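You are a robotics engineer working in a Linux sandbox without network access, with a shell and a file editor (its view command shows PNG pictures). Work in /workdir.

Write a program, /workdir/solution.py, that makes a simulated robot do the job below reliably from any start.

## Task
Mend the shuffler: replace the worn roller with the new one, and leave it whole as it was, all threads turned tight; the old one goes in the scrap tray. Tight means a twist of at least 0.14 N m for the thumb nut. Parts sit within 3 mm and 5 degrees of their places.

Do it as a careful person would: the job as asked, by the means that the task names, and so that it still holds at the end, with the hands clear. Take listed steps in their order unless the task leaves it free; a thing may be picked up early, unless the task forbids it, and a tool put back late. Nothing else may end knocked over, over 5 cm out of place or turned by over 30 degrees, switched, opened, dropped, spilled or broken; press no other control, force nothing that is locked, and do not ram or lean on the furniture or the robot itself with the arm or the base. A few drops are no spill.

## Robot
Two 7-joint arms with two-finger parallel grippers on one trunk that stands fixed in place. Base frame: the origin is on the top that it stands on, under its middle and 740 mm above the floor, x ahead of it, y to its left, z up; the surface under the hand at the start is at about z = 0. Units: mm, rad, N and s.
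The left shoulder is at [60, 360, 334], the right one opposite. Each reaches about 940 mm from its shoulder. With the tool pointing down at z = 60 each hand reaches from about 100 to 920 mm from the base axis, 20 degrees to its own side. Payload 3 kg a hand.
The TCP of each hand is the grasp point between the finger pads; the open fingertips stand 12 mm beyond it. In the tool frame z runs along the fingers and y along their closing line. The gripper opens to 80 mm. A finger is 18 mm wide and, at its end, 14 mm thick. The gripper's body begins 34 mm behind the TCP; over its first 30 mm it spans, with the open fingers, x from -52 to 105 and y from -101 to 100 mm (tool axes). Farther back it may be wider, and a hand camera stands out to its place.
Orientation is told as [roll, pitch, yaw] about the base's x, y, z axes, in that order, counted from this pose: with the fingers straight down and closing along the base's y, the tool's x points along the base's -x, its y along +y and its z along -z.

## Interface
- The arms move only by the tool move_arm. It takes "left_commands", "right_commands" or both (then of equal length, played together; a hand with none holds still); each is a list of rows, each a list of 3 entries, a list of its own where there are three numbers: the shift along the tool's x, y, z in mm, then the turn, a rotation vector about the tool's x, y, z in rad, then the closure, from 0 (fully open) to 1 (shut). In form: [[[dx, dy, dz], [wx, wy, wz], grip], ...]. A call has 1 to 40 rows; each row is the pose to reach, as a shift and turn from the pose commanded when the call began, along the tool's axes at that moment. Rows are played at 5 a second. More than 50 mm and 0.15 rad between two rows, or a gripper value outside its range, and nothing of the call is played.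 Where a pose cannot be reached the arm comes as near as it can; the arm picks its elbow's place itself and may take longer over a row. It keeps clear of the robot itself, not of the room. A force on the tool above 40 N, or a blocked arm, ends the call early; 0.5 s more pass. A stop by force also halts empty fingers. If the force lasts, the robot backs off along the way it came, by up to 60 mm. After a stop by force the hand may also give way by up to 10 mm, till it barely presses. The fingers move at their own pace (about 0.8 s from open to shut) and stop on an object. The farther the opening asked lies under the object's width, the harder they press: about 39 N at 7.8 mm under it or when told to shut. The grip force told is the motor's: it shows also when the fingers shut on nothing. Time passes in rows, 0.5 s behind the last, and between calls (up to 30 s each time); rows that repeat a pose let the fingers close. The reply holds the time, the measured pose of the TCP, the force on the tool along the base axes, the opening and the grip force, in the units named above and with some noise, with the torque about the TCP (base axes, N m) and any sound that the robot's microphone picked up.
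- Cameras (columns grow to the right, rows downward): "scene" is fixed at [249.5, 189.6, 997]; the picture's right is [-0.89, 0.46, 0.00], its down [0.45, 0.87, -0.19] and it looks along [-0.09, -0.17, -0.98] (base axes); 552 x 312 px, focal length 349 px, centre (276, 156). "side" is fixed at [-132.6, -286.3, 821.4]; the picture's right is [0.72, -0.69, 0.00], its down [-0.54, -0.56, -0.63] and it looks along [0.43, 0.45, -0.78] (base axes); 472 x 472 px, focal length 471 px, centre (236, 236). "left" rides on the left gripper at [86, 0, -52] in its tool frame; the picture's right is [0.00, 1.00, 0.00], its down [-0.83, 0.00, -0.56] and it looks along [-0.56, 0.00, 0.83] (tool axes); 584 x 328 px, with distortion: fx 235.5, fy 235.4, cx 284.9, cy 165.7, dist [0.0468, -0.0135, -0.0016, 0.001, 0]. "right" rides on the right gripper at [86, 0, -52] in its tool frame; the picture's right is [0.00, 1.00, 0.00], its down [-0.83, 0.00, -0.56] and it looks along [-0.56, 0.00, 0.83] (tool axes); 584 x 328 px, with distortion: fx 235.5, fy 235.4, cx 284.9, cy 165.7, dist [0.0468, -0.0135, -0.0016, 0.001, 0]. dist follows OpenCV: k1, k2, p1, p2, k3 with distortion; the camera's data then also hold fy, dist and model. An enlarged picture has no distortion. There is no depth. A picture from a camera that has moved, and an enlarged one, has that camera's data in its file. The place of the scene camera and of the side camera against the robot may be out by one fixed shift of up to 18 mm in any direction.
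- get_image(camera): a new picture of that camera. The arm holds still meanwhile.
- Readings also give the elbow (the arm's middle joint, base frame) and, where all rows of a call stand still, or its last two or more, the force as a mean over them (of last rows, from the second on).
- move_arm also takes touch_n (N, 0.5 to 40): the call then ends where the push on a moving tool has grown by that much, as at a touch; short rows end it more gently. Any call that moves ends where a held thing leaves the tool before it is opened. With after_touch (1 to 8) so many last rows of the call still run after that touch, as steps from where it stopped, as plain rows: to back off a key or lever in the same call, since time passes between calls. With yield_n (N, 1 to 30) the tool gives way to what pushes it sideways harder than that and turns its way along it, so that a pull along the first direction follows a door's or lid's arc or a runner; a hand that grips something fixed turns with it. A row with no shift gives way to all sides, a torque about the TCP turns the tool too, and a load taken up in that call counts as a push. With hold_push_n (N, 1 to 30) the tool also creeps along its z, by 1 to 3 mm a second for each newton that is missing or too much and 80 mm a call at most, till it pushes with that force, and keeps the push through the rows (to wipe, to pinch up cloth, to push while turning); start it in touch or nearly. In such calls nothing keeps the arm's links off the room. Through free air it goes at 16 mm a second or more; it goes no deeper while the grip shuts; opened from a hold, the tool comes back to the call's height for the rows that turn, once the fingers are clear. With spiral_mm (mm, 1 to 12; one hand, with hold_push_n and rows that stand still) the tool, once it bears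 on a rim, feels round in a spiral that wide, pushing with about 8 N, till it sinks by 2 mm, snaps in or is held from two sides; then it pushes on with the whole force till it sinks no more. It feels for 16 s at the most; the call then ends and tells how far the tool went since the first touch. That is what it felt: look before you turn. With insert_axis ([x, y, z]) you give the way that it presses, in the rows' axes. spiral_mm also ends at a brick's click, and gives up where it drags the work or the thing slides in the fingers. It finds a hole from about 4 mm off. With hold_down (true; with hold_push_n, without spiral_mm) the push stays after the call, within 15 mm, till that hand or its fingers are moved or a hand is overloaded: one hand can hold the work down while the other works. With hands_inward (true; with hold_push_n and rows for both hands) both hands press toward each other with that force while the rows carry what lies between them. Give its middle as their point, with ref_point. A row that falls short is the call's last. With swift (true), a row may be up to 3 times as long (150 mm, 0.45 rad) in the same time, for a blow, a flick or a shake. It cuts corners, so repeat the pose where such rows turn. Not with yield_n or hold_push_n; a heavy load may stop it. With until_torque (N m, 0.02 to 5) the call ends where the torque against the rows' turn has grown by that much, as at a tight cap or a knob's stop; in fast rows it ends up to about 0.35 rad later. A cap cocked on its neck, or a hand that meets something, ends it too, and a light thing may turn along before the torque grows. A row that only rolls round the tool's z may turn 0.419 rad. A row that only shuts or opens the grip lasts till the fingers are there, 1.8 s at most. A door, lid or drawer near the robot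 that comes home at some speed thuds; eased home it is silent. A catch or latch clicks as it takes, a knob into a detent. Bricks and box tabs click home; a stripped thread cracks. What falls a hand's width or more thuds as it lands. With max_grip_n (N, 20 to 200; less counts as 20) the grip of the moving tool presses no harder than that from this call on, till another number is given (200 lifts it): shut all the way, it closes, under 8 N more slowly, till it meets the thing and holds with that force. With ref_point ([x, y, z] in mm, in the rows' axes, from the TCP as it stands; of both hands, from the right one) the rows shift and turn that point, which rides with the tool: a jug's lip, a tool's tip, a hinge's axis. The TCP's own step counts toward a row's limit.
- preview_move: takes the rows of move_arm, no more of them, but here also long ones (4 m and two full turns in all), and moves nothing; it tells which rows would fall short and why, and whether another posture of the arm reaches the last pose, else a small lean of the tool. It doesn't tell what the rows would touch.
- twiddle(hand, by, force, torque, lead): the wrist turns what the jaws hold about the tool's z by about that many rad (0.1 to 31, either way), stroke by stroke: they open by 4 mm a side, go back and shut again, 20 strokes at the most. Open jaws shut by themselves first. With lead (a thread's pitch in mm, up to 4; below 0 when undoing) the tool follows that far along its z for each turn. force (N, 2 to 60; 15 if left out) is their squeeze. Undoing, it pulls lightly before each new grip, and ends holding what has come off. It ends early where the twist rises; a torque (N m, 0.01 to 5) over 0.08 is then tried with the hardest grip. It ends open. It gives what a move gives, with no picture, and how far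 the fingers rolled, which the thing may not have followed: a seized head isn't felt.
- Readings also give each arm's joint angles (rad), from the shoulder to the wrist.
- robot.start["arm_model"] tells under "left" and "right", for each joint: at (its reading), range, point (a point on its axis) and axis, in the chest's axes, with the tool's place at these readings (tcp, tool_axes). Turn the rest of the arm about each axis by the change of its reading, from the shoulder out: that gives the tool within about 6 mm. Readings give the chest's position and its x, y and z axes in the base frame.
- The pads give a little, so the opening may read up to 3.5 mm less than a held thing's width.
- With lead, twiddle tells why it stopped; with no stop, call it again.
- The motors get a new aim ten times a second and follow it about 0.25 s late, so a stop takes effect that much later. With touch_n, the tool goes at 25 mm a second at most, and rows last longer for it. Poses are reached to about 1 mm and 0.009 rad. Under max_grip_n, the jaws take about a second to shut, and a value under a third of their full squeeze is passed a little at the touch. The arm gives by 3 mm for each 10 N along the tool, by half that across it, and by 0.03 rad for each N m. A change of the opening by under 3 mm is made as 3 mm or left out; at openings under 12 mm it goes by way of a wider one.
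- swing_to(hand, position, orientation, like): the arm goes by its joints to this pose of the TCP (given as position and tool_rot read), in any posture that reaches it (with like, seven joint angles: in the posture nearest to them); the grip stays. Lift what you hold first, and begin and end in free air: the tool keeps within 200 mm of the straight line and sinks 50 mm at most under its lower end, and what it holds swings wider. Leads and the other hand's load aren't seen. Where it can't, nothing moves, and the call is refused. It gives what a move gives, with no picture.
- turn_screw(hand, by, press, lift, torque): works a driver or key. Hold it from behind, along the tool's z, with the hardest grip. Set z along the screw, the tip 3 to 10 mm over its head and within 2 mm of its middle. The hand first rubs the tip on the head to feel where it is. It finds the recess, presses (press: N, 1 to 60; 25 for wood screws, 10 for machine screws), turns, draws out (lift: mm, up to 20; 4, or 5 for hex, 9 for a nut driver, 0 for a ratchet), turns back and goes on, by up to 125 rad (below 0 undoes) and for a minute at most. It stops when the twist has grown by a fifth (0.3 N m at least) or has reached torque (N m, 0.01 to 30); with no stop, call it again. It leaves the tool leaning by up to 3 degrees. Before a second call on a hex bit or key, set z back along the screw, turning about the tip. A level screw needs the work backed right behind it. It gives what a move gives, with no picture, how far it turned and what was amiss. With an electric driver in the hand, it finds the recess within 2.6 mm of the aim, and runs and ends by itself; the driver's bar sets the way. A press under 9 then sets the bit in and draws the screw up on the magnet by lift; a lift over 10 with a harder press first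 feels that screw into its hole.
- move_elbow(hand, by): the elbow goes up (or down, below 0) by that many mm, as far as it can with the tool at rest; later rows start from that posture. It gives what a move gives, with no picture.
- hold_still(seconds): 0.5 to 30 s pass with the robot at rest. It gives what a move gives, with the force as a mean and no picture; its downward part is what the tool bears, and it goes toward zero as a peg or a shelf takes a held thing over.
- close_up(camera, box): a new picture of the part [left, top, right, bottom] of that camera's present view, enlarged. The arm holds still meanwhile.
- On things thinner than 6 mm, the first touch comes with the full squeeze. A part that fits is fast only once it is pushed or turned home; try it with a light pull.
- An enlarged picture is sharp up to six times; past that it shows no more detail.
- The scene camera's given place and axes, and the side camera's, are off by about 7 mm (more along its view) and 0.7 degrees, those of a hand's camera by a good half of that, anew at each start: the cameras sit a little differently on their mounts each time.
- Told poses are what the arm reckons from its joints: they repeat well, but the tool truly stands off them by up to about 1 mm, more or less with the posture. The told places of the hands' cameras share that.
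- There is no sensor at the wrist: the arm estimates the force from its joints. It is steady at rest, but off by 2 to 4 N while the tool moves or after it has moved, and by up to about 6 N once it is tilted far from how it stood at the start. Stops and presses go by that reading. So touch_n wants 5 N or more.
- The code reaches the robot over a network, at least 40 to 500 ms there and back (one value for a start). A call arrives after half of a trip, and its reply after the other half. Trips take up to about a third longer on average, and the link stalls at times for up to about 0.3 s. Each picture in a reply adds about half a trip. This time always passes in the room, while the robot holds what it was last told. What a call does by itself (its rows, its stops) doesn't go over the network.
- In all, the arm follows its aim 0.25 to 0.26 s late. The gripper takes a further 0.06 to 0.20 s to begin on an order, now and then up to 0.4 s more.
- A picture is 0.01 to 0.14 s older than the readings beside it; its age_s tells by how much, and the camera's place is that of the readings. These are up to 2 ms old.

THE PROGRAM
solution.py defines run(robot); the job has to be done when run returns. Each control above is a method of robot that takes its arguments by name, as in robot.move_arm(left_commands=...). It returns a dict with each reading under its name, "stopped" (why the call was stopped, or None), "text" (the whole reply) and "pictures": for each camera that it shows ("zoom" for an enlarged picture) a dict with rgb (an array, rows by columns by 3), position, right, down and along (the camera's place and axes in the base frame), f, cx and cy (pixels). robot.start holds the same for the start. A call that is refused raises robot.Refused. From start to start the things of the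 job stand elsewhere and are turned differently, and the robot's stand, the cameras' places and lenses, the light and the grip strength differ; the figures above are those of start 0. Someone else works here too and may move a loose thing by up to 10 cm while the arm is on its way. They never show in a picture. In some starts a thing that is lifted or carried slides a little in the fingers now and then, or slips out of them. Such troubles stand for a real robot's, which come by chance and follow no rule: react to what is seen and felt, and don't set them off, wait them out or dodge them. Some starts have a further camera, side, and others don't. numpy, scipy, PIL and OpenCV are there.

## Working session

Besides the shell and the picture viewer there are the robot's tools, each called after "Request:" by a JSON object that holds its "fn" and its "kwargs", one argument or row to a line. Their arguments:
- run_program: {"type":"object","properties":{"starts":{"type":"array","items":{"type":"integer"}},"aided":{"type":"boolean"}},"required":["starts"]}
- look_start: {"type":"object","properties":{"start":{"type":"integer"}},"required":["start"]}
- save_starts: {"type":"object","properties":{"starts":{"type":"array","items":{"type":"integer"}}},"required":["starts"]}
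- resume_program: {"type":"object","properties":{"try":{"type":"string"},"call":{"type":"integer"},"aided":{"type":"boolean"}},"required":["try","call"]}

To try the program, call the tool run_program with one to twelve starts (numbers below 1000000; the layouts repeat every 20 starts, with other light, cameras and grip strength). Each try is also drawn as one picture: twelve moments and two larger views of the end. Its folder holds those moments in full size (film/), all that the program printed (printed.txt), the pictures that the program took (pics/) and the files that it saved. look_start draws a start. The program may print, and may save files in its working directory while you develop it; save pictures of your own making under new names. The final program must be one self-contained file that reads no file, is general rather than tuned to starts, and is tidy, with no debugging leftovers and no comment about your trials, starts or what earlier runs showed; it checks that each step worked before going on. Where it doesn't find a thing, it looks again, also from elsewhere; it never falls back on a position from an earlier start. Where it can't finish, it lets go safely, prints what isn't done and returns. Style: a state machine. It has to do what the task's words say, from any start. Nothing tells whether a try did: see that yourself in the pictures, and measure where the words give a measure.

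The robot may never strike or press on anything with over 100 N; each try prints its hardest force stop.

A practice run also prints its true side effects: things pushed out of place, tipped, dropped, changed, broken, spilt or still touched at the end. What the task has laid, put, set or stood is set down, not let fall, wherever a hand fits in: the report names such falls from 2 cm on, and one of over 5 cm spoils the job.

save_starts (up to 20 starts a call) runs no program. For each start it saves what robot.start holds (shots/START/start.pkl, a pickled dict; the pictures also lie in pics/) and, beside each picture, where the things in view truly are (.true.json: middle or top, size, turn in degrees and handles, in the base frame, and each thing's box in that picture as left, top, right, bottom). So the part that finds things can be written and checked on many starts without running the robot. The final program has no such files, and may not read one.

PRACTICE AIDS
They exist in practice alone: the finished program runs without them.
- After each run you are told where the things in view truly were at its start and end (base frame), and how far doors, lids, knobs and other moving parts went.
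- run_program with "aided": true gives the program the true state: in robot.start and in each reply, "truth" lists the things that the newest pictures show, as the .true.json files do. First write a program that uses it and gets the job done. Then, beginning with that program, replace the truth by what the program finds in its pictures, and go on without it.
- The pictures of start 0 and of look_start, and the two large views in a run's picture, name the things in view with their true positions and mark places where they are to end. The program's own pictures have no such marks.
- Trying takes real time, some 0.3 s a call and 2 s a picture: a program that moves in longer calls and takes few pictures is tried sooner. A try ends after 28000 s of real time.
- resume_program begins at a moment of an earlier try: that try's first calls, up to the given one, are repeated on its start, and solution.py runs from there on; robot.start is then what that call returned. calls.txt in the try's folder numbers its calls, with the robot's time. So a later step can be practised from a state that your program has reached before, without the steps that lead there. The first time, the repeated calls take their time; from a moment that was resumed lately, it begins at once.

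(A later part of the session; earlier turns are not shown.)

```bash
cd /workdir; cat src/d_world.py
```

```text
# ---------------------------------------------------------------- what is known of the things

class Thing:
    """A part. Its pose is told in the frame of its carrier: another thing, the arm, or the table (None).
    The key is the colour by which it is found. Its levels are the heights at which it can stand, and its
    level is None while it lies in some other way. A round part has an axis. Its seat is its pose on the
    shuffler, and mounted there it may look different. One that was dropped is to be taken up again, even where
    it fell into its place. Its room is the extra margin that the fingers keep when they next reach for it."""

    def __init__(self, name, solids, key=None, levels=(0.0,), axis=None, carrier=None, local=None, mounted=None):
        self.name, self.key, self.axis = name, key, axis
        self.levels, self.level = levels, levels[0]
        self.carrier, self.local, self.seat = carrier, local, local
        self.bare, self.mounted = solids, mounted or solids
        self.dropped, self.room = False, 0
        step = max(3.0, np.ptp(edge_points(solids, 10), axis=0).max() / 30)
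        top, colours = top_view(solids, step)
        self.cloud = np.vstack([edge_points(solids, step), top[colours != "table"]])

    @property
    def solids(self):
        return self.mounted if isinstance(self.carrier, Thing) else self.bare

    @property
    def known(self):
        return self.local is not None and getattr(self.carrier, "known", True)

    @property
    def place(self):
        return self.local if self.carrier is None else self.carrier.place @ self.local

    def put(self, place, carrier=None):
        self.carrier = carrier
        self.local = place if carrier is None else inverse(carrier.place) @ place

    def lie(self, place):
        """Note that it lies loose. Near a pose in which it can stand, it is taken to stand."""
        if self.axis is not None:
            place = levelled(place, self.axis)
        level = min(self.levels, key=lambda z: abs(z - place[2, 3]))
        self.level = level if abs(level - place[2, 3]) < 2.5 and place[2, 2] > np.cos(0.15) else None
        self.put(place if self.level is None else upright(*place[:2, 3], level, yaw_of(place)))

    def steady(self, spread):
        """The spread without the turn about its axis, which no picture shows."""
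        return spread if self.axis is None else spread * np.r_[1, 1, 1, 1.001 - self.axis]


# ---------------------------------------------------------------- moving clear of the things

HUB = np.array([340.0, 20.0])
CEILING = 450.0


class Mover:
    """The right arm among the things that it knows of."""

    def __init__(self, robot):
        self.robot, self.arm = robot, Arm(robot, "right")
        self.things, self.portable = [], []
        self.lost, self.held_width = None, 0.0
        self.aimed, self.botched = self.arm.stance, []
        outline = edge_points(STAND, 12)
        foot = outline[(outline[:, 2] == 0) & (outline[:, 1] > 200)]
        border = np.array([(FAR_X, y, 0) for y in range(RIGHT_Y, 600, 20)] + [(x, RIGHT_Y, 0) for x in range(0, FAR_X, 20)])
        self.fixtures = np.vstack([outline] + [foot + z * Z for z in range(12, 400, 12)]
                                  + [border + z * Z for z in range(0, 760, 20)])

    @property
    def held(self):
        return next((thing for thing in self.things if thing.carrier is self.arm), None)

    @property
    def berth(self):
        """The room to leave round the things: more with a load, and most while a lost part may lie on any."""
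        return 36 if self.lost else 18 if self.held else 11

    def family(self, thing):
        return [thing] + [other for other in self.things if other.carrier is thing]

    def detach(self, thing):
        """What was told in the thing's frame stays where it is."""
        for other in self.family(thing)[1:]:
            other.put(other.place)

    def around(self, without=()):
        return [thing for thing in self.things if thing.known and thing not in without and thing is not self.held]

    def parts(self, without=()):
        return [(thing.solids, thing.place) for thing in self.around(without)]

    def solids(self, without=()):
        return [solid for solids, T in self.parts(without) for solid in placed(solids, T)]

    def clouds(self, without=()):
        return np.vstack([np.zeros((0, 3))] + [apply(thing.place, thing.cloud) for thing in self.around(without)])

    def obstacles(self, without=()):
        return np.vstack([self.fixtures, self.clouds(without)])

    def clearance(self, obstacles, margin, width=None):
        """A test of stances: the fingers keep this margin from the obstacles and the table, the hand 2 mm more.
        The load counts with the fingers, unless these are to be taken at another width."""
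        tips = fingers(self.arm.width if width is None else width)
        if self.held and width is None:
            tips += placed(self.held.solids, self.held.local)
        groups = [(solids, edge_points(solids, 12), need) for solids, need in ((tips, margin), (HAND, margin + 2))]

        def clear(stance):
            tool = tool_at(stance)
            if any((points @ tool[2, :3]).min() + tool[2, 3] < need for _, points, need in groups):
                return False
            near = apply(inverse(tool), obstacles[length(obstacles - stance[:3]) < 300])
            for solids, points, need in groups:
                inside = np.all((near > points.min(axis=0) - need) & (near < points.max(axis=0) + need), axis=1)
                if gap(solids, near[inside]) < need:
                    return False
            return True
        return clear

    def skim(self, corners, clear):
        """The way through the corners, lifted over what stands in it; None where that is too high."""
        way = np.array(corners[:1] + between(corners, 20, 0.15))
        for stance in way:
            while not clear(stance):
                stance[2] += 15
                if stance[2] > CEILING:
                    return None
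        way[:, 2] = maximum_filter1d(way[:, 2], 3)
        return way

    def route(self, goal, onward=()):
        """A clear way to the goal from which the arm also reaches the onward stances; only its last leg is narrow.
        A load is carried low. Where the straight way fails, the hand does its turning nearer to the middle of the
        table, and at last it first steps away from the left arm."""
        here, clouds = self.arm.stance, self.clouds()
        roomy, narrow = (self.clearance(clouds, margin) for margin in (self.berth, 2))
        off_fixtures = self.clearance(self.fixtures, 0)
        height = (min if self.held else max)(here[2], goal[2])
        for rise, swerve, sidestep in ((0, 0, 0), (0, 110, 0), (60, 170, 0), (150, 230, 0), (0, 110, 35)):
            start = here + np.r_[sidestep * unit(here[:2] - LEFT_BASE), 0, 0, 0, 0]
            up, over = raised(start, height + rise - start[2]), raised(goal, height + rise - goal[2])
            for stance in (up, over):
                stance[:2] += unit(HUB - stance[:2]) * min(swerve, length(HUB - stance[:2]))
            way = self.skim([start, up, over, goal] if swerve else [up, over], roomy)
            if way is None or not all(off_fixtures(stance) and self.arm.span(stance) > FOLDED for stance in way[1:]):
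                continue
            way[0, 2], way[-1, 2] = max(way[0, 2], start[2]), max(way[-1, 2], goal[2])
            bends = np.r_[True, length(np.diff(way, 2, axis=0)) > 1e-6, True]
            aside = between([here, start], 8, 1) if sidestep else []
            descent = between([way[-1], goal], 10, 1)
            path = [*aside, *way[bends], [way[-1], *itertools.takewhile(roomy, descent)][-1], goal]
            if all(map(narrow, aside + descent)) and self.arm.reaches(path + list(onward)):
                return path
        return None

    def go(self, stances, **options):
        stopped = self.arm.move(stances, **options)
        self.check_load()
        if stopped:
            raise Retry(f"the arm stopped on its way: {stopped}")

    def feel(self, goal, force=5.0, step=3.0):
        """Go slowly toward the goal until something is in the way; a stop that doesn't repeat is passed.
        Tells how far the goal is off."""
        for _ in range(4):
            before = self.arm.stance
            stopped = self.arm.move([goal], step=step, rest=0, touch_n=force)
            self.check_load()
            after = self.arm.stance
            if not stopped or length((after - before)[:3]) < 1 or length((after - goal)[:3]) < 5:
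                break
        return length((after - goal)[:3])

    def get_clear(self):
        """Bring a low hand up a little. Where the arm could not go on upward from there, the hand slants off."""
        def free(goal):
            return self.arm.span(goal) > FOLDED + 12 and self.arm.reaches([goal, raised(goal, 30)])

        here, clear = self.arm.stance, self.clearance(self.obstacles(), 2)
        up = raised(here, np.clip(130 - here[2], 0, 30))
        headings = HEADINGS[np.argsort(HEADINGS[:, :2] @ (here[:2] - HUB))]
        slants = (up + np.r_[aside * heading, 0, 0, 0] for aside in (20, 40, 60) for heading in headings)
        self.arm.move([next(filter(free, itertools.chain([up], filter(clear, slants))), up)], step=5.0, touch_n=15)
        self.check_load()

    def visit(self, options):
        """Go to the first of the options that can be reached; one that has gone wrong before comes last. Each is
        a list of stances, of which only the first is gone to, and a tag that the caller gets back."""
        def untried():
            for option in itertools.islice(options, 40):
                if any(length((option[0][-1] - other) * (1, 1, 1, 60, 60, 60)) < 7 for other in self.botched):
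                    tried.append(option)
                else:
                    yield option

        tried = []
        self.arm.straighten()
        self.check_load()
        for stances, tag in itertools.chain(untried(), tried):
            path = self.route(stances[0], stances[1:])
            if path:
                self.aimed = stances[-1]
                self.go(path[:-1])
                if path[-2][2] > path[-1][2] + 1 and self.feel(path[-1], force=8.0, step=5.0) > 5:
                    raise Retry("something is in the way")
                return tag
        raise NoWay("there is no clear way there")

    def check_load(self):
        thing = self.held
        if thing and (self.arm.width < self.held_width - 4 or "left the tool" in (self.arm.reply["stopped"] or "")):
            thing.dropped = True
            self.lose(thing)
            raise Retry(f"the {thing.name} slipped out of the fingers")

    def lose(self, thing):
        """Note that the thing has to be sought; till then it is taken to lie right under its last place."""
        self.detach(thing)
        place = thing.place
        floor = heights(self.parts([thing]), place[None, :3, 3])[0]
        thing.lie(upright(*place[:2, 3], floor + thing.levels[-1], yaw_of(place)))
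        self.lost = thing


# ---------------------------------------------------------------- looking

CAMERA_TILT = 0.598
LOOKOUTS = np.array([(335, -60, 400, 0, 0.4, 1.3), (335, 180, 400, 0, 0.4, 1.3), (300, 280, 310, 0, 0, 1.7),
                     (240, 60, 380, 0, 0.2, 2.4), (500, 0, 400, 0, 0.2, 0.6), (440, -280, 400, 0, 0.4, 0.2)])
# How high the middle of a fallen part is over what it lies on, and turns that it may have taken.
MIDDLE = 11.0
TUMBLES = [tilt * np.array([np.cos(heading), np.sin(heading), 0])
           for tilt, count in ((0, 1), (0.45, 4), (1.45, 12), (np.pi, 1), (2.2, 6))
           for heading in np.arange(count) * 2 * np.pi / count]


class Looker(Mover):
    """The arm with its camera: finds and measures the things."""

    def __init__(self, robot):
        super().__init__(robot)
        self.gains, self.mount = np.ones(3), np.eye(4)
        self.lens = Picture(robot.start["pictures"]["right"], self.gains)
        self.told_camera = inverse(self.arm.place) @ self.lens.told

    def camera_at(self, tool):
        """The hand camera's geometry with the tool at this pose."""
        self.lens.camera = tool @ self.told_camera @ self.mount
        return self.lens

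    def hand_parts(self, tool):
        """The fingers and their load with the tool at this pose."""
        return [(fingers(self.arm.width), tool)] + ([(self.held.solids, tool @ self.held.local)] if self.held else [])

    def model(self, thing):
        """The thing's solids together with those of what it carries."""
        return thing.solids + [solid for other in self.family(thing)[1:] for solid in placed(other.solids, other.local)]

    def focus(self, thing):
        """Points on the thing that a picture of it should show."""
        cloud = thing.cloud[np.abs(thing.cloud[:, 0]) < 67]
        cloud = cloud[cloud[:, 2] > cloud[:, 2].max() - 40]
        return apply(thing.place, cloud[::len(cloud) // 60 + 1])

    def snap(self, points=None, margin=12.0):
        """A picture of the hand camera, enlarged on these points if any are given."""
        self.arm.settle()
        self.check_load()
        lens = self.camera_at(self.arm.place)
        low, high = np.zeros(2), lens.size
        if points is not None:
            pixels, depth = lens.project(points)
            border = margin * lens.f / max(depth.min(), 50)
            low = np.clip(pixels.min(axis=0) - border, 0, lens.size - 60)
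            high = np.clip(pixels.max(axis=0) + border, low + 60, lens.size)
        reply = self.robot.close_up(camera="right", box=[int(v) for v in (*low, *high)])
        return Picture(reply["pictures"]["zoom"], self.gains, self.mount, self.hand_parts(self.arm.place))

    def lookouts(self, stances=LOOKOUTS):
        """Wide pictures from those of the stances that can be reached."""
        for stance in stances:
            path = self.route(stance)
            if path:
                self.go(path)
                yield self.snap()

    def fixed_views(self):
        """Pictures of the cameras that stand in the room."""
        for name, raw in self.robot.start["pictures"].items():
            if name not in ("left", "right"):
                raw = self.robot.close_up(camera=name, box=[0, 0, *raw["rgb"].shape[1::-1]])["pictures"]["zoom"]
                yield Picture(raw, white_balance(Picture(raw, 1.0)))

    def viewpoints(self, thing, taken, slant):
        """Stances from which the camera sees the thing, best first: near the present yaw, far from the yaws
        taken, and looking at this slant from the vertical."""
        points, options = self.focus(thing), []
        clears = self.clearance(self.clouds(), self.berth), self.clearance(self.fixtures, 10)
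        distance, yaw = 135 + 0.5 * np.ptp(points, axis=0)[:2].max(), self.arm.stance[5]
        for turn, pitch, ahead, aside, further in itertools.product(
                np.arange(-8, 8) * np.pi / 8, (0, 0.35, -0.25, 0.65), (0.3, 0.05), (0, 0.5, -0.5), (1, 1.4, 1.9)):
            crowding = sum(max(0, 1.5 - abs(wrap(yaw + turn - other))) for other in taken)
            cost = (0.4 * abs(turn) + 2 * crowding + 0.5 * abs(pitch) + abs(aside) + 2 * further
                    + 2 * abs(CAMERA_TILT - ahead - pitch - slant))
            options.append((cost, yaw + turn, pitch, ahead, aside, further))
        for _, turn, pitch, ahead, aside, further in sorted(options):
            tool = tool_at(np.array([0, 0, 0, 0, pitch, turn]))
            sight = unit(np.array([-np.sin(CAMERA_TILT - ahead), aside, np.cos(CAMERA_TILT - ahead)]))
            tool[:3, 3] = points.mean(axis=0) - apply(tool, self.told_camera[:3, 3] + further * distance * sight)
            stance = self.arm.stance_for(tool)
            if stance is None or not all(clear(stance) for clear in clears):
                continue
            if self.in_sight(thing, tool) > 0.75:
                yield [stance], None

    def in_sight(self, thing, tool):
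        """How much of the thing the camera sees with the tool at this pose; nothing unless all is in the picture."""
        lens, points = self.camera_at(tool), self.focus(thing)
        screens = self.parts(self.family(thing)) + self.hand_parts(tool) + [(STAND, np.eye(4))]
        framed = np.mean(lens.shows(lens.project(points)[0], 8)) > 0.95
        return framed * np.mean(cast(screens, lens.eye, points - lens.eye)[0] > 0.9)

    def view(self, thing, taken, margin=12.0, slant=0.3):
        """A picture of the thing from a side that is not yet among those taken."""
        self.visit(self.viewpoints(thing, taken, slant))
        taken.append(self.arm.stance[5])
        return self.snap(self.focus(thing), margin)

    def fit_thing(self, thing, pictures, guess, spread, reaches, mount=None):
        others = self.parts(self.family(thing))
        return fit(pictures, self.model(thing), guess, thing.steady(spread), others, reaches, mount)

    def spot(self, thing, pictures):
        """Search pictures, each by itself, for a thing on the table. Tells whether it was found."""
        solids, others = self.model(thing), self.parts(self.family(thing))
        key = "red" if any(solid.colour == "red" for solid in solids) else thing.key
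        found, score = best(search([picture], solids, key, others, thing.level or thing.levels[-1])
                            for picture in pictures)
        if score > 0.45:
            thing.lie(found)
        return score > 0.45

    def find(self, thing):
        """Look all over the table for the thing, until a picture shows it."""
        for picture in itertools.chain(self.lookouts(), self.fixed_views()):
            if self.spot(thing, [picture]):
                return
        raise Retry(f"the {thing.name} is not to be seen")

    def likeliest(self, thing, pictures, duds):
        """Of all points just over the table or over what stands on it, the one at which the pictures best agree
        on the thing's colour, and how well from 0 to 1. Look-alikes, duds and hidden points have no say."""
        parts, radius = self.parts([thing]), 0.25 * np.ptp(thing.cloud, axis=0)[:2].min()
        places = np.array([(x, y, 0.0) for x in range(40, 760, 4) for y in range(-580, 580, 4)])
        places[:, 2] = heights(parts, places) + MIDDLE
        for dud in duds:
            places = places[length(places - dud) > 20]
        alike = [(grown(other.solids, 4), other.place) for other in self.around([thing]) if other.key in (thing.key, "cream")]
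        votes, voters = np.zeros((2, len(places)))
        for picture in pictures:
            rays = places - picture.eye
            sees = (picture.shows(picture.project(places)[0]) & np.isinf(cast(alike, picture.eye, rays)[0])
                    & (cast(parts + picture.screens, picture.eye, rays)[0] > 1))
            votes += sees * (picture.patch(thing.key, places, radius) - picture.patch(thing.key, places, 9 * radius))
            voters += sees
        scores = votes / np.maximum(voters, min(len(pictures), 1.6))
        if scores.max(initial=0) <= 0:
            return None, 0.0
        near = length(places - places[scores.argmax()]) < 3 * radius
        return np.average(places[near], 0, np.maximum(scores[near] - 0.5 * scores.max(), 0)), scores.max()

    def locate(self, thing):
        """Find a small part that has fallen or been moved, however it lies and whatever it lies on."""
        self.lost, duds = thing, []
        for _ in range(8):
            presumed, pictures, taken = apply(thing.place, thing.cloud.mean(axis=0)), [], []
            with contextlib.suppress(NoWay):
                while len(pictures) < 3:
                    pictures.append(self.view(thing, taken, 80, 0.45))
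            middle, votes = self.likeliest(thing, pictures, duds)
            near = votes > 0.25 and length(middle - presumed) < 22 + 0.3 * np.ptp(thing.cloud)
            place, share = self.tumbled(thing, pictures, middle) if near else (None, 0.0)
            if share > 0.4:
                self.lost = None
                return thing.lie(place)
            if near or votes < 0.45:
                duds.append(middle if near else presumed)
                wider = itertools.chain(self.lookouts(), self.fixed_views())
                middle, votes = best((self.likeliest(thing, [picture], duds) for picture in wider), enough=0.6)
            if votes < 0.3:
                break
            thing.put(upright(*middle[:2], middle[2] - MIDDLE + thing.levels[-1]))
        raise Retry(f"the {thing.name} is not to be seen")

    def tumbled(self, thing, pictures, middle):
        """The pose near this point that best fits the pictures, and how well; the fits start from the thing
        turned over in many ways. One that floats, is sunk or strays counts less."""
        def trial(guess):
            found, share, _ = self.fit_thing(thing, pictures, guess, 4 * LOOSE, (10, 7, 5, 3, 2, 1, 1))
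            points = apply(found, thing.cloud)
            support = abs(min(points[:, 2].min(), gap(beneath, points))) - np.ptp(thing.levels)
            return found, share - max(support - 4.5, length(points.mean(axis=0) - middle) - 0.7 * size, 0) / 10

        centre, size = thing.cloud.mean(axis=0), length(thing.cloud).max()
        parts, beneath = self.parts([thing]), self.solids([thing])
        rough, score = pose(middle - centre), 0.0
        if thing.axis is not Z:
            found, score = search(pictures, thing.solids, thing.key, parts, middle[2] - MIDDLE + thing.levels[-1])
            rough = found if score and length(apply(found, centre) - middle) < size else rough
        winner = trial(thing.place)
        for _ in range(2):
            guesses = (rough @ pose(centre, turn) @ pose(-centre) for turn in TUMBLES)
            winner = best(itertools.chain([winner], map(trial, guesses)), enough=0.8)
            rough = shifted(rough, apply(winner[0], centre) - apply(rough, centre))
        return winner

    def confirm(self, thing, picture, earlier=()):
        """Whether the picture shows the thing about where it was. The pose of one that stands is refined."""
        def refit(pictures, guess, reaches):
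            return self.fit_thing(thing, pictures, upright(*guess[:2, 3], thing.level, yaw_of(guess)), FLAT, reaches)[:2]

        if thing.level is None:
            return self.fit_thing(thing, [picture], thing.place, LOOSE / 10, WIDENING[0])[1] > 0.3
        found, share = best((refit([picture], thing.place, reaches) for reaches in WIDENING), enough=0.85)
        points = self.focus(thing)
        moved = length(apply(found @ inverse(thing.place), points) - points).max()
        if share < 0.45 or moved > (4 if earlier else 20):
            return False
        if earlier:
            found = refit([*earlier, picture], found, WIDENING[0])[0]
        thing.put(upright(*found[:3, 3], yaw_of(found)))
        return True

    def measure(self, thing, views=2):
        """Measure a loose thing from several sides; seek it where it has moved. Gives the pictures."""
        for attempt in range(4):
            pictures, taken = [], []
            while len(pictures) < views:
                picture = self.view(thing, taken)
                if not self.confirm(thing, picture, pictures):
                    break
                pictures.append(picture)
            else:
                return pictures
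            if attempt < 2 and thing.level is not None and self.spot(thing, [self.snap()]):
                continue
            if thing in self.portable:
                self.lose(thing)
                raise Retry(f"the {thing.name} does not lie as it did")
            self.find(thing)
        raise Retry(f"the {thing.name} could not be measured")

    def glance(self, thing):
        """Bring the thing's pose up to date, from where the hand is if that will do."""
        if not self.confirm(thing, self.snap()):
            self.measure(thing, 1)
```

```bash
cd /workdir; cat src/e_hands.py
```

```text
# ---------------------------------------------------------------- taking, laying and seating parts

HOVER, LIFT = 35.0, 22.0
LOOSENED = 13.0
TIPS_APART, STROKE = 10.0, 30.0
TIP_POINTS = np.array([(x, y, 12) for x in (0, 6, -6) for y in (0, 11, -11)])
TILTS = sorted(itertools.product((0, 0.12, -0.12, 0.25, -0.25, 0.45), (0, 0.12, -0.12, 0.25, -0.25)), key=length)
ROUNDABOUT = sorted(TWELFTHS, key=lambda turn: abs(np.cos(turn)))
STEADY = np.cos(0.38)
IN_HAND = np.array([4, 0.2, 4, 0.003, 0.2, 0.003])
# Ways in which a held thing may have slid and turned between the pads.
SLIDES = [pose((x, 0, z), turn * Y) for turn in (0, 0.35, -0.35, 0.7, -0.7) for z in (0, 4, 8) for x in (0, 5, -5)]


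def level_pitch(held):
    """The tool's pitch at which a thing is upright that has this pose in the tool's frame."""
    return np.arctan2(held[0, 2], 1e-3 - held[2, 2])


class Grip:
    """A way to hold a part: the tool's pose in the part's frame, and the widths round the part and, give or take
    the play, on it. The hand may come with a turn that is no part of the hold, such as one round a roller's axis."""

    def __init__(self, tool, opening, width, turn=np.eye(4), play=3.0):
        self.tool, self.opening, self.width, self.turn, self.play = tool, opening, width, turn, play

    def on(self, place):
        return place @ self.turn @ self.tool


class Handler(Looker):
    """The arm with its fingers: takes parts, lays them down and seats them."""

    def approach(self, tool, clear, hover=HOVER):
        """The stances over this tool pose, at it and lifted off it, if the ways in and out are clear."""
        goal = self.arm.stance_for(tool)
        if goal is None or not clear(goal):
            return None
        above = raised(goal, hover) if self.held else backed(goal, hover)
        ways = [above, *between([above, goal, backed(goal, HOVER)], 12, 1)]
        if self.arm.span(above) < FOLDED + 12 or not all(map(clear, ways)):
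            return None
        return [above, goal, raised(goal, LIFT)]

    def aim(self, tool):
        return stance_of(tool, self.arm.stance[5])

    def withdraw(self):
        self.go([backed(self.arm.stance, HOVER)])

    def release(self):
        self.arm.open_to(self.held_width + LOOSENED)
        self.withdraw()

    def drawbacks(self, thing, spots):
        """How ill each of these points of the table suits the thing: far out, or cramped for the hand."""
        obstacles, size = self.obstacles([thing]), length(thing.cloud[:, :2]).max()
        gaps = np.array([length(obstacles[:, :2] - spot) for spot in spots]) - size
        cramped = np.maximum(35 + 0.35 * np.minimum(obstacles[:, 2], 300) - gaps, 0).max(axis=1)
        strained = np.maximum(np.abs(length(spots - self.arm.shoulder[:2]) - 490) - 90, 0)
        return length(spots - HUB) + 3 * strained + 20 * cramped

    # ------------------------------------------------------------ getting a fallen part out of a corner

    def drags(self, thing):
        """Ways to set the fingertips on the thing and draw it a stroke toward more room, best first."""
        points, solids = apply(thing.place, thing.cloud), self.solids([thing]) + STAND
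        crest = points[points[:, 2] > points[:, 2].max() - 1.5].mean(axis=0)
        clear = self.clearance(self.obstacles([thing]), 1, TIPS_APART)
        shifts = np.array([reach * heading for reach in (30, 60, 100, 150, 200) for heading in HEADINGS])
        for shift in shifts[np.argsort(self.drawbacks(thing, (crest + shifts)[:, :2]) + 2 * length(shifts))]:
            if gap(solids, np.vstack([points + step for step in np.linspace(3 * Z, shift + 3 * Z, 20)[1:]])) < -2:
                continue
            yaws = np.arctan2(shift[1], shift[0]) + ROUNDABOUT
            for tip, (pitch, lean), yaw in itertools.product(TIP_POINTS, TILTS, yaws):
                stances = self.approach(tool_at(np.r_[crest, lean, pitch, yaw]) @ pose(-tip), clear)
                end = stances and stances[1] + np.r_[STROKE * unit(shift), 0, 0, 0]
                if stances and all(map(clear, between([stances[1], end], 10, 1))):
                    yield [*stances[:2], end], (stances[1], end - stances[1])

    def drag(self, thing):
        self.arm.open_to(TIPS_APART)
        goal, stroke = self.visit(self.drags(thing))
        self.feel(raised(goal, -5), step=2.0)
        if abs(self.arm.stance[2] - goal[2]) < 4:
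            self.arm.move([self.arm.stance + stroke], step=3.0, rest=0, hold_push_n=5)
            thing.put(shifted(thing.place, stroke[:3] / 2))
        self.go([raised(self.arm.stance, HOVER)])
        self.lost = thing

    # ------------------------------------------------------------ taking

    def reach_round(self, thing, grips):
        """Bring the open fingers round the thing with the first of the grips that can be had.
        Where they meet something, the next try leaves them more room."""
        base = thing.carrier or thing
        pictures = self.measure(base)
        obstacles, margin, thing.room = self.obstacles([thing]), 1 + thing.room, 0
        clear = functools.cache(lambda width: self.clearance(obstacles, margin, width))
        self.arm.open_to(grips[0].opening)
        options = ((self.approach(grip.on(thing.place), lambda at: clear(grip.opening)(at) and clear(grip.width)(at)), grip)
                   for grip in grips)
        grip = self.visit(option for option in options if option[0])
        if abs(self.arm.width - grip.opening) > 3:
            self.arm.open_to(grip.opening)
        hidden = thing.axis is not None and base is thing and self.in_sight(thing, self.arm.place) < 0.6
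        if not hidden and not self.confirm(base, self.snap(self.focus(base)), pictures):
            raise Retry(f"the {base.name} is not where it was")
        goal = self.aim(grip.on(thing.place))
        if self.feel(backed(goal, 20), force=7.0, step=5.0) > 6 or self.feel(goal, force=7.0, step=5.0) > 3.5:
            thing.room = margin + 1
            self.withdraw()
            raise Retry(f"the fingers met something at the {thing.name}")
        return grip

    def shut_on(self, thing, grip):
        """Shut the fingers, which centre and square the thing between them."""
        self.arm.open_to(0)
        if abs(self.arm.width - grip.width) > grip.play:
            self.arm.open_to(grip.opening)
            self.withdraw()
            raise Retry(f"the fingers did not get the {thing.name}")
        self.held_width = self.arm.width

    def take(self, thing, grips):
        """Take a thing and lift it. A round one that lies where no grip can be had is drawn out for the next try."""
        just_dropped, thing.dropped = thing.dropped, False
        try:
            grip = self.reach_round(thing, grips)
        except NoWay:
            if thing.axis is not None and thing.carrier is None and len(self.family(thing)) == 1 and not just_dropped:
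                self.drag(thing)
            raise
        self.shut_on(thing, grip)
        error = twist_of(inverse(self.arm.place) @ grip.on(thing.place))
        self.detach(thing)
        before, fallen = (thing.carrier, thing.local), thing.carrier is None and thing.level is None
        thing.carrier, thing.local = self.arm, pose(error[:3] * (1, 0, 1), error[3:] * Y) @ inverse(grip.tool)
        if not self.lift(self.way_out(thing) if fallen and thing.axis is not None else np.zeros(3)):
            thing.carrier, thing.local = before
            self.release()
            raise Retry(f"the {thing.name} sticks")

    def way_out(self, thing):
        """The shift along the table that best gets the held thing out from under whatever overhangs it."""
        def snag(shift):
            way = [shift / 2 + 2 * Z] + [shift + z * Z for z in range(2, 24, 3)]
            return max(-gap(solids, np.vstack([points + step for step in way])), 0) + length(shift) / 20

        solids, points = self.solids(), apply(thing.place, thing.cloud)
        return min((reach * heading for reach in (0, 7, 14) for heading in HEADINGS), key=snag)

    def lift(self, shift=np.zeros(3)):
        """Shift the held thing and lift it clear, or leave it where it is if it resists. Tells whether it came."""
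        gripped = self.arm.stance
        aside = gripped + np.r_[shift, 0, 0, 0]
        stopped = self.arm.move([raised(aside, 2), raised(aside, LIFT)], step=4.0, rest=0, touch_n=9.0)
        self.check_load()
        stuck = stopped and self.arm.stance[2] < gripped[2] + LIFT - 5
        if stuck:
            self.go([gripped], step=3.0)
        return not stuck

    def check_hold(self):
        """Measure how the held thing sits in the fingers, where it may have slid."""
        thing = self.held
        picture, tool = self.snap(apply(thing.place, thing.cloud)), self.arm.place
        picture.screens = picture.screens[:1]
        solids, others, points = placed(thing.solids, thing.local), self.parts(), apply(thing.local, thing.cloud)

        def trial(slide):
            found, share, _ = fit([picture], solids, tool @ slide, IN_HAND, others, (4, 2, 1, 1))
            return found, share - length(apply(found, points) - apply(tool, points)).mean() / 60

        found, score = best(map(trial, SLIDES), enough=0.6)
        if score > 0.42:
            thing.put(found @ thing.local, self.arm)

    # ------------------------------------------------------------ setting down

    def carry(self, places, hover, base=None, pictures=()):
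        """Bring the held thing over the first of these places, on the base or the table, that can be had.
        Gives the stance in which the thing is there."""
        def tool(place):
            return (base.place @ place if base else place) @ inverse(thing.local)

        thing = self.held
        self.check_hold()
        shut, loose = (self.clearance(self.obstacles(), 1, min(self.held_width + by, OPENING)) for by in (0, LOOSENED))
        options = ((self.approach(tool(place), lambda at: loose(at) and shut(at), hover), place) for place in places)
        place = self.visit(option for option in options if option[0])
        if base and not self.confirm(base, self.snap(), pictures):
            raise Retry(f"the {base.name} is not where it was")
        self.check_hold()
        goal = self.aim(tool(place))
        if self.arm.span(backed(goal, HOVER)) < FOLDED or not self.clearance(self.obstacles(), -2, self.held_width)(goal):
            raise Retry(f"the {thing.name} sits differently in the fingers")
        return goal

    def free_spots(self, thing):
        """Some points of the table with room for the held thing. Those come first that suit it best and don't
        take it over the others."""
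        tree, here = KDTree(self.obstacles()[:, :2]), thing.place[:2, 3]
        spots = np.array([(x, y) for x in range(180, 560, 20) for y in range(-420, 300, 20)], float)
        spots = spots[tree.query(spots)[0] > length(thing.cloud[:, :2]).max() + 12]
        over = np.mean(tree.query(np.linspace(here, spots, 20))[0] < 15, axis=0)
        chosen = []
        for spot in spots[np.argsort(self.drawbacks(thing, spots) + 3 * over * length(spots - here))]:
            if all(length(spot - other) > 55 for other in chosen):
                chosen.append(spot)
        return chosen[:12]

    def layings(self, spots, floor, frame=np.eye(4)):
        """Poses of the held thing, within the frame, over the spots with its lowest point on the floor. It is
        tilted no more than the hand needs, and turned as little as may be."""
        thing, level = self.held, level_pitch(self.held.local)
        pitches = sorted([level, *np.arange(-0.52, 0.95, 0.07)], key=lambda pitch: abs(wrap(pitch - level)))
        for pitch, spot in itertools.product(pitches, spots):
            yaws = self.arm.bearing(apply(frame, (*spot, 0))) + np.linspace(*YAW_RANGE, 15)[1:-1]
            for yaw in yaws[np.argsort(np.abs(yaws - self.arm.stance[5]))]:
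                place = tool_at(np.array([0, 0, 0, 0, pitch, yaw - yaw_of(frame)])) @ thing.local
                place[:3, 3] = *spot, floor - (thing.cloud @ place[2, :3]).min()
                yield place

    def lay(self, places, base=None, pictures=()):
        """Set the held thing down at one of the places, and see how it lies there."""
        thing = self.held
        goal = self.carry(places, 45, base, pictures)
        if self.feel(raised(goal, -6)) > 15:
            if self.arm.reply["stopped"] and not base:
                solids = placed(thing.solids, np.eye(4), "plain")
                self.things.append(Thing("something", solids, local=shifted(thing.place, -10 * Z)))
            self.go([raised(self.arm.stance, 35)])
            raise Retry(f"the {thing.name} does not come down")
        place = thing.place
        if place[2, 2] > STEADY:
            place = upright(*place[:2, 3], thing.levels[-1] + (TRAY_FLOOR if base else 0), yaw_of(place))
        thing.lie(place)
        self.release()
        if thing.level is None:
            self.locate(thing)
        else:
            self.measure(thing, 1)

    def lay_aside(self):
        self.lay(self.layings(self.free_spots(self.held), 0.0))

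    def seat(self, base, pictures, seats, entry):
        """Lower the held thing into the first of these seats on the base that can be had; it enters a seat
        this far above it. Where the hold suits none of them, the thing is laid aside to be taken anew."""
        thing = self.held
        try:
            goal = self.carry(seats, entry + 25, base, pictures)
        except NoWay:
            self.lay_aside()
            raise Retry(f"the {thing.name} has to be taken another way")
        self.feel(raised(goal, entry + 4), force=8.0, step=4.0)
        self.feel(raised(goal, -6), step=2.0)
        if self.arm.stance[2] - goal[2] > 2.5:
            down = self.arm.place[:3, :3].T @ -Z
            self.arm.play(self.arm.rows([self.arm.stance]), hold_push_n=8, spiral_mm=3, insert_axis=down.tolist())
            self.check_load()
        if not -4.5 < self.arm.stance[2] - goal[2] < 2.5:
            self.go([raised(goal, entry + 25)])
            raise Retry(f"the {thing.name} does not go into its seat")
```

```bash
cd /workdir; cat src/f_job.py
```

```text
# ---------------------------------------------------------------- the job

def from_above(x, y, z, yaw, pitch=0.0, back=0.0):
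    """The tool at a point of a part, drawn back along its own axis."""
    return tool_at(np.array([x, y, z, 0, pitch, yaw])) @ pose(-back * Z)


def both_ways(angles):
    return [sign * angle for angle in angles for sign in ((1, -1) if angle else (1,))]


def easiest_first(rated):
    return [grip for _, grip in sorted(rated, key=lambda entry: entry[0])]


def roller_grips():
    """Holds on a roller, each with its awkwardness. Where room is short the hand leans and pitches, keeps to
    one end, uses only its fingertips, takes the axle by its ends, or comes askew and squares the roller as it shuts."""
    for pitch, lean, skew, along, shallow, yaw in itertools.product(
            (0, 0.2, -0.2, -0.35, 0.45, 0.6, 0.72), both_ways((0, 0.12, 0.22, 0.31)), both_ways((0, 0.18, 0.33)),
            both_ways((0, 8, 15)), (False, True), QUARTERS):
        tool = from_above(0, along, 0, yaw, pitch, 10.5 if shallow else 5 if max(abs(pitch), abs(lean)) < 0.3 else 7)
        opening = 42 if skew else 34 if abs(lean) > 0.3 else 38
        yield (np.abs([pitch, lean, skew, along]) @ (2, 1, 5, 0.03) + 5 * (shallow or abs(along) > 8),
               Grip(tool, opening, 21, pose(turn=skew * Z) @ pose(turn=lean * Y)))
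    for lean, yaw in itertools.product(both_ways((0, 0.1, 0.2, 0.3, 0.55)), (0, np.pi)):
        yield 1.1 + abs(lean), Grip(from_above(0, 0, 0, yaw, 0, 5), OPENING, 2 * AXLE_HALF, pose(turn=lean * Y))


def fallen_nut_grips(place):
    """Holds on a nut however it lies, each with its awkwardness. The best let it be set down most nearly upright.
    Where room is short the fingers take it by its ends or its shank, or come askew and square it as they shut."""
    for yaw, pitch, lean in itertools.product(
            np.arctan2(place[1, 2], place[0, 2]) + np.arange(24) * np.pi / 12,
            (-0.45, -0.38, -0.3, -0.15, 0, 0.2, 0.4, 0.6, 0.7, 0.77, 0.85), both_ways((0, 0.2, 0.4))):
        tool = tool_at(np.array([0, 0, 0, lean, pitch, yaw])) @ pose(-2 * Z)
        closing = place[:3, :3].T @ tool[:3, 1]
        by_ends = abs(closing[2]) > 0.7
        middle = pose((NUT_HEIGHT / 2 if by_ends else NUT_HEAD) * Z)
        skew = np.arctan2(closing[2], length(closing[:2])) - by_ends * np.sign(closing[2]) * np.pi / 2
        turn = middle @ pose(turn=skew * unit(np.cross(closing, Z))) @ inverse(middle)
        squared = inverse(place @ turn)
        tilt = 3 + abs(pitch) if by_ends else abs(wrap(level_pitch(inverse(squared @ tool)) - 0.2))
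        cost = tilt + 2 * abs(skew) + 20 * max(abs(skew) - 0.3, 0) + abs(lean)
        for rise in range(0, 24 if place[2, 2] < -0.9 else 12, 2):
            hold = squared @ shifted(tool, (place @ middle)[:3, 3] + rise * Z)
            for opening in (42,) if by_ends or abs(skew) > 0.3 else (38, 30) if abs(skew) < 0.15 else (38,):
                yield cost + 0.02 * rise + (rise > 10) + (opening < 38), Grip(hold, opening, 19, turn, play=7)


QUARTERS = (np.pi / 2, -np.pi / 2)
ROLLER_GRIPS = easiest_first(roller_grips())
FEEDER_GRIPS = [Grip(from_above(WALL_X, 0, WALL_TOP - 10, yaw, pitch, 2), 36, 12)
                for pitch in (0, 0.25, -0.25, 0.5, 0.7) for yaw in QUARTERS]
NUT_GRIPS = [Grip(from_above(0, 0, NUT_HEIGHT, yaw), 38, 21) for yaw in TWELFTHS]

FEEDER_SEAT = pose(SEAT_Z * Z)
NUT_SEATS = [pose((0, side * STUD_Y, SEAT_Z + PLATE)) for side in SIDES]
SLOTS = [pose((side * SLOT_X, 0, SLOT_Z)) for side in SIDES]
IN_SEAT = np.array([3, 3, 5, 0.03, 0.03, 0.03])
THREAD_LENGTH, LEAD_IN, PITCH = 6.5, 5.0, 1.0
# A nut has to reach the first twist (N m), and then gets a short pull toward the second.
TIGHT, SNUG = 0.22, 0.28
PARKING = [(420, 560, 0.5), (250, 720, 1.1), (60, 770, 1.57), (-140, 710, 2.1)]
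ATTEMPTS = 16


class State(enum.Enum):
    """The steps, each with what it has to get done. RECOVER breaks in after any trouble with the parts."""
    PARK = "moving the left arm out of the way"
    SURVEY = "finding the things"
    CALIBRATE = "measuring the shuffler"
    UNSCREW = "taking off the thumb nuts"
    OPEN = "taking off the card feeder"
    SCRAP = "putting the worn roller in the scrap tray"
    FIT_ROLLER = "fitting the new roller"
    CLOSE = "putting the card feeder back"
    SCREW = "screwing the thumb nuts tight"
    INSPECT = "checking the work"
    RECOVER = "seeing how things stand"
    DONE = "nothing"


class Job(Handler):

    def __init__(self, robot):
        super().__init__(robot)
        studs = [solid for side in SIDES for solid in placed(STUD, pose((0, side * STUD_Y, STUD_TOP)))]
        self.shuffler = Thing("shuffler", SHUFFLER + studs, "green")
        self.feeder = Thing("card feeder", FEEDER, "red", carrier=self.shuffler, local=FEEDER_SEAT)
        self.nuts = [Thing("thumb nut", NUT, "brass", axis=Z, carrier=self.shuffler, local=seat, mounted=SEATED_NUT)
                     for seat in NUT_SEATS]
        self.worn = Thing("worn roller", WORN_ROLLER, "drab", (TRAY_FLOOR + ROLLER_RADIUS, ROLLER_RADIUS), Y,
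                          self.shuffler, SLOTS[1], ANY_ROLLER)
        self.sound = Thing("sound roller", ANY_ROLLER, "orange", carrier=self.shuffler, local=SLOTS[0])
        self.new = Thing("new roller", ROLLER, "orange", (REST_Z, ROLLER_RADIUS), Y)
        self.rest = Thing("roller rest", REST, carrier=self.new, local=pose(-REST_Z * Z))
        self.tray = Thing("scrap tray", TRAY, "blue")
        self.leaflet = Thing("leaflet", LEAFLET, "cream")
        self.portable = [self.feeder, *self.nuts, self.worn, self.new]
        self.things = [self.shuffler, *self.portable, self.sound, self.rest, self.tray, self.leaflet]
        self.overview, self.tight = [], []

    def run(self):
        state, troubled, failures = State.PARK, False, collections.Counter()
        while state is not State.DONE:
            step = State.RECOVER if troubled else state
            try:
                state, troubled = getattr(self, step.name.lower())() or state, False
            except Exception as trouble:  # A refused call or a failed computation is tried again, like a Retry.
                print(f"While {step.value}: {trouble}.")
                troubled = state not in (State.PARK, State.SURVEY, State.CALIBRATE)
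                self.botched.append(self.aimed)
                failures[step] += 1
                if failures[step] >= ATTEMPTS:
                    return self.give_up(state)
        self.leave()
        print("The shuffler is mended.")

    def give_up(self, state):
        """Say what is left, and set down what is held: on a free spot, or else on whatever is under it."""
        steps = list(State)
        print("Not done:", "; ".join(step.value for step in steps[steps.index(state):-2]) + ".")
        with contextlib.suppress(Retry, self.robot.Refused):
            if self.held:
                self.lay_aside()
        with contextlib.suppress(Retry, self.robot.Refused):
            if self.held:
                self.feel(raised(self.arm.stance, -self.arm.stance[2]))
                self.held.lie(self.held.place)
                self.release()
        self.leave()

    def leave(self):
        """Take the hand up and away from the things."""
        with contextlib.suppress(Retry, self.robot.Refused):
            self.visit(([stance], None) for stance in LOOKOUTS)

    # ------------------------------------------------------------ the states; each gives the next, or None to stay

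    def park(self):
        left = Arm(self.robot, "left")
        above = left.stance
        above[2] = 400
        stopped = left.move([above] + [np.array([x, y, 400, 0, 0, yaw]) for x, y, yaw in PARKING])
        if stopped:
            raise Retry(stopped)
        x, y, _, *turn = self.arm.stance
        self.go([np.r_[x, y, 400, turn], np.r_[min(x, FAR_X - 150), y, 400, turn]])
        return State.SURVEY

    def survey(self):
        self.visit(([stance], None) for stance in LOOKOUTS)
        self.gains = self.gains * white_balance(self.snap())
        self.overview = [self.snap(), *self.lookouts(LOOKOUTS[1:2])]
        self.place_leaflet()
        pictures = [*self.overview, *self.lookouts(LOOKOUTS[2:3])]
        for thing in (self.shuffler, self.tray, self.new):
            if not self.spot(thing, pictures):
                self.find(thing)
        return State.CALIBRATE

    def calibrate(self):
        """Measure the shuffler from all round, and with it how the camera sits on the hand. Until that is known,
        each view shows the shuffler somewhat aside, so it is sought round the mean of the earlier ones."""
        shuffler, pictures, taken, sightings = self.shuffler, [], [], []
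        for _ in range(4):
            pictures.append(self.view(shuffler, taken))
            guesses = (shifted(shuffler.place, aside) for aside in (0 * X, *18 * HEADINGS[::2]))
            found, share = best((self.fit_thing(shuffler, pictures[-1:], guess, FLAT * (1, 1, 10, 1, 1, 1),
                                                (14, 9, 6, 4, 2, 1))[:2] for guess in guesses), enough=0.75)
            if share < 0.45:
                self.find(shuffler)
                raise Retry("the shuffler is not where it was")
            sightings.append(found[:2, 3])
            shuffler.put(upright(*np.mean(sightings, axis=0), 0, yaw_of(found)))
        found, share, mount = self.fit_thing(shuffler, pictures, shuffler.place, FLAT, (12, 8, 5, 3, 2, 1, 1), self.mount)
        if share < 0.55:
            raise Retry("the views of the shuffler do not agree")
        self.mount = mount
        shuffler.put(found)
        self.place_leaflet()
        return State.UNSCREW

    def unscrew(self):
        nut = self.held or min(self.nuts, key=lambda nut: (self.stands_aside(nut), nut.carrier is self.shuffler))
        if self.stands_aside(nut):
            return State.OPEN
        if nut.carrier is self.shuffler:
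            self.turn_off(nut)
        elif not self.held:
            self.take(nut, self.nut_grips(nut))
        self.set_up(nut)

    def open(self):
        if self.stands_aside(self.feeder):
            return State.SCRAP
        if not self.held:
            self.take(self.feeder, self.feeder_grips())
        self.lay_aside()

    def scrap(self):
        if self.new.seat is None:
            self.tell_rollers()
        pictures = self.measure(self.tray)
        if self.scrapped() and not self.worn.dropped:
            return State.FIT_ROLLER
        if not self.held:
            self.take(self.worn, ROLLER_GRIPS)
        spots = [(0, 0), (18, 0), (-18, 0), (0, 7), (0, -7)]
        self.lay(self.layings(spots, TRAY_FLOOR, self.tray.place), self.tray, pictures)

    def fit_roller(self):
        if self.new.carrier is self.shuffler and not self.new.dropped:
            self.check_seated(self.new)
            return State.CLOSE
        pictures = self.measure(self.shuffler)
        if not self.held:
            self.take(self.new, ROLLER_GRIPS)
        seats = [self.new.seat, self.new.seat @ pose(turn=np.pi * Z)]
        self.seat(self.shuffler, pictures, self.least_turned(seats), 9.5)
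        self.in_seat(self.new)
        self.release()

    def close(self):
        if self.feeder.carrier is self.shuffler and not self.feeder.dropped:
            self.check_seated(self.feeder)
            return State.SCREW
        pictures = self.measure(self.shuffler)
        if not self.held:
            self.take(self.feeder, self.feeder_grips())
        self.seat(self.shuffler, pictures, [FEEDER_SEAT], STUD_TOP - SEAT_Z)
        self.in_seat(self.feeder)
        self.release()

    def screw(self):
        loose = [nut for nut in self.nuts if nut not in self.tight]
        if not loose:
            return State.INSPECT
        nut = self.held or max(loose, key=lambda nut: nut.carrier is self.shuffler)
        if nut.carrier is self.shuffler:
            self.reach_round(nut, self.nut_grips(nut))
        else:
            self.start_on_stud(nut)
        tight = self.tighten(nut)
        height = self.sighted(nut)[2, 3] - nut.seat[2, 3]
        self.in_seat(nut, height)
        if not tight:
            raise Retry("a thumb nut is not tight yet")
        if height > 1.5:
            self.turn_off(nut)
            raise Retry("a thumb nut jammed before it was home")
        self.in_seat(nut)
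        self.tight.append(nut)

    def inspect(self):
        self.measure(self.tray)
        self.measure(self.worn, 1)
        return State.DONE if self.scrapped() else State.SCRAP

    def recover(self):
        """Get the hand clear, see where the shuffler stands now, and seek what was lost."""
        self.get_clear()
        if not self.held:
            self.arm.open_to(40)
        with contextlib.suppress(NoWay):
            self.glance(self.shuffler)
        if self.lost:
            self.measure(self.shuffler)
            self.seek(self.lost)

    # ------------------------------------------------------------ parts of the steps

    def place_leaflet(self):
        """The leaflet has only to be kept clear of, so the overview of the table is enough for it."""
        for picture in self.overview:
            picture.camera = picture.told @ self.mount
        found, score = search(self.overview, LEAFLET, "cream", yaws=np.radians(np.arange(-150, -29, 15)))
        if score > 0.3:
            self.leaflet.put(fit(self.overview, LEAFLET, found, 3 * FLAT, (), (30, 20, 12, 8))[0])

    def seek(self, thing):
        """Find a lost part, and see whether it has fallen into its seat or back onto its rest."""
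        seat = self.shuffler.place @ thing.seat
        if length((seat - thing.place)[:2, 3]) < 10:
            thing.put(upright(*seat[:3, 3] + THREAD_LENGTH * Z * (thing in self.nuts), yaw_of(seat)))
        self.locate(thing)
        found = inverse(self.shuffler.place @ thing.seat) @ thing.place
        aside, height = length(found[:2, 3]), found[2, 3]
        if thing in self.nuts:
            if aside < 3 and -3 < height < THREAD_LENGTH + LEAD_IN and found[2, 2] > 0.9:
                self.in_seat(thing, height)
        elif aside < 3 and abs(height) < 2.5 and np.abs(np.diag(found)).min() > 0.995:
            self.in_seat(thing)
        elif thing is self.new and thing.level == REST_Z:
            self.rest.carrier, self.rest.local = thing, pose(-REST_Z * Z)

    def stands_aside(self, thing):
        return thing.carrier is None and thing.level is not None

    def scrapped(self):
        """Whether the worn roller lies within the tray."""
        x, y, z = (inverse(self.tray.place) @ self.worn.place)[:3, 3]
        return self.worn.carrier is None and abs(x) < 54 and abs(y) < 39 and z < TRAY_FLOOR + ROLLER_RADIUS + 4

    def handiest(self, thing, grips):
        """The grips in the order of how little the wrist has to turn for them."""
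        yaw = self.arm.bearing(thing.place[:3, 3]) + np.mean(YAW_RANGE)
        return sorted(grips, key=lambda grip: abs(wrap(yaw_of(grip.on(thing.place) @ TOOL_DOWN) - yaw)))

    def least_turned(self, seats):
        """The seats in the order of how little the held thing has to be turned for them."""
        return sorted(seats, key=lambda seat: -np.trace((inverse(self.held.place) @ self.shuffler.place @ seat)[:3, :3]))

    def nut_grips(self, nut):
        return self.handiest(nut, NUT_GRIPS) + ([] if nut.carrier else easiest_first(fallen_nut_grips(nut.place)))

    def feeder_grips(self):
        """Those grips come first with which the hand fits at the feeder's seat too."""
        clear = self.clearance(self.obstacles([self.feeder]), 1, FEEDER_GRIPS[0].opening)
        seat = self.shuffler.place @ FEEDER_SEAT
        return sorted(FEEDER_GRIPS, key=lambda grip: self.approach(grip.on(seat), clear) is None)

    def set_up(self, nut):
        """Stand a nut on the table. Where the hold won't let it stand, it is laid on its side for a better one."""
        def stands(place):
            return place[2, 2] > STEADY

        def handy(place):
            heading = np.arctan2(place[1, 2], place[0, 2])
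            head = apply(upright(*place[:2, 3], 0, heading), NUT_HEAD * X)
            return any(all(self.approach(from_above(*head[:2], 29, heading + turn + off, pitch), clear)
                           for off in both_ways((0, 0.2))) for turn, pitch in ((0, 0.8), (np.pi, -0.35)))

        clear = self.clearance(self.obstacles(), 12, NUT_GRIPS[0].opening)
        places = list(self.layings(self.free_spots(nut), 0.0))
        flat = sorted((place for place in places if not stands(place)), key=lambda place: round(3 * abs(place[2, 2])))
        self.lay(itertools.chain(filter(stands, places), filter(handy, flat)))
        if not self.stands_aside(nut):
            raise Retry("a thumb nut does not stand upright yet")

    def in_seat(self, thing, height=0.0):
        """Note that the thing is in its seat; a nut may be so far up its thread."""
        thing.carrier, thing.local = self.shuffler, shifted(thing.seat, np.clip(height, 0, THREAD_LENGTH) * Z)

    def square_round(self, nut, centre):
        """Set the open fingers upright round the nut, at the height of its head."""
        self.arm.open_to(NUT_GRIPS[0].opening - 4)
        self.go([np.r_[centre, nut.place[2, 3] + NUT_HEIGHT, 0, 0, self.arm.stance[5]]], step=5.0)

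    def twiddle(self, nut, way, **options):
        """Turn the nut down (way 1) or up (way -1) for one call. Tells why that stopped, or None."""
        stopped = self.arm.call("twiddle", hand="right", by=31 * way, lead=PITCH * way, **options)
        turns = self.arm.reply.get("fingers rolled", 0) / (2 * np.pi)
        self.in_seat(nut, (nut.local - nut.seat)[2, 3] - PITCH * turns)
        if not stopped:
            self.square_round(nut, self.arm.stance[:2])
        return stopped

    def turn_off(self, nut):
        """Turn a nut off its stud, and hold it."""
        grip = self.reach_round(nut, self.nut_grips(nut))
        for _ in range(12):
            if self.twiddle(nut, -1, force=35) and self.arm.read("gripper_force") > 5:
                self.arm.open_to(0)
                nut.carrier, nut.local, self.held_width = self.arm, inverse(grip.tool), max(self.arm.width, grip.width - 1)
                if self.lift():
                    return self.glance(self.shuffler)
                self.in_seat(nut, THREAD_LENGTH - PITCH)
                self.square_round(nut, self.arm.stance[:2])
        self.withdraw()
        raise Retry("a thumb nut does not come off")

    def start_on_stud(self, nut):
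        """Put a nut on the tip of a free stud, and leave the fingers square round it."""
        pictures = self.measure(self.shuffler)
        if not self.held:
            self.take(nut, self.nut_grips(nut))
        if nut.local[2, 2] > -np.cos(0.35):
            self.set_up(nut)
            raise Retry("a thumb nut had to be set upright")
        tip = shifted(nut.seat, THREAD_LENGTH * Z)
        self.seat(self.shuffler, pictures, self.least_turned([tip @ pose(turn=turn * Z) for turn in TWELFTHS]), LEAD_IN)
        self.in_seat(nut, THREAD_LENGTH)
        square = np.r_[apply(nut.place, NUT_HEIGHT * Z), 0, 0, self.arm.stance[5]]
        if length((self.arm.stance - square) * (1, 1, 0.6, 60, 60, 0)) > 2:
            self.square_round(nut, square[:2])

    def tighten(self, nut):
        """Turn the nut between the fingers down, and let go of it. Tells whether its twist rose far enough."""
        for _ in range(12):
            stopped = self.twiddle(nut, 1, force=20, torque=TIGHT)
            if stopped:
                break
        tight = "torque asked for" in (stopped or "")
        if tight:
            self.arm.call("twiddle", hand="right", by=1.5, lead=PITCH, force=20, torque=SNUG)
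        self.arm.open_to(NUT_GRIPS[0].opening)
        self.withdraw()
        return tight

    def tell_rollers(self):
        """Of the two rollers in the shuffler, the sound one is orange."""
        picture, tints = self.measure(self.shuffler, 1)[0], []
        for roller in (self.worn, self.sound):
            crest = apply(roller.place, [(0, y, ROLLER_RADIUS / 2) for y in range(-12, 13, 2)])
            tints.append(sample(picture.tint("orange"), picture.project(crest)[0][None]).mean())
        if abs(tints[0] - tints[1]) < 0.3:
            raise Retry("the rollers look alike")
        if tints[0] > tints[1]:
            self.worn.local, self.sound.local = self.sound.local, self.worn.local
        self.sound.mounted = ROLLER
        self.new.seat = self.worn.seat = self.worn.local

    def sighted(self, thing):
        """The pose, in the shuffler's frame, in which a part is seen that was just left on it."""
        pictures = self.measure(self.shuffler)
        found, share = best((self.fit_thing(thing, pictures, thing.place, IN_SEAT, reaches)[:2] for reaches in WIDENING),
                            enough=0.8)
        if share < 0.4:
            self.lose(thing)
            raise Retry(f"the {thing.name} is not seen in its place")
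        return inverse(self.shuffler.place) @ found

    def check_seated(self, thing):
        found = self.sighted(thing)
        if length(apply(found, thing.cloud) - apply(thing.local, thing.cloud)).max() > 3:
            thing.lie(self.shuffler.place @ found)
            raise Retry(f"the {thing.name} does not sit in its place")


def run(robot):
    Job(robot).run()
```

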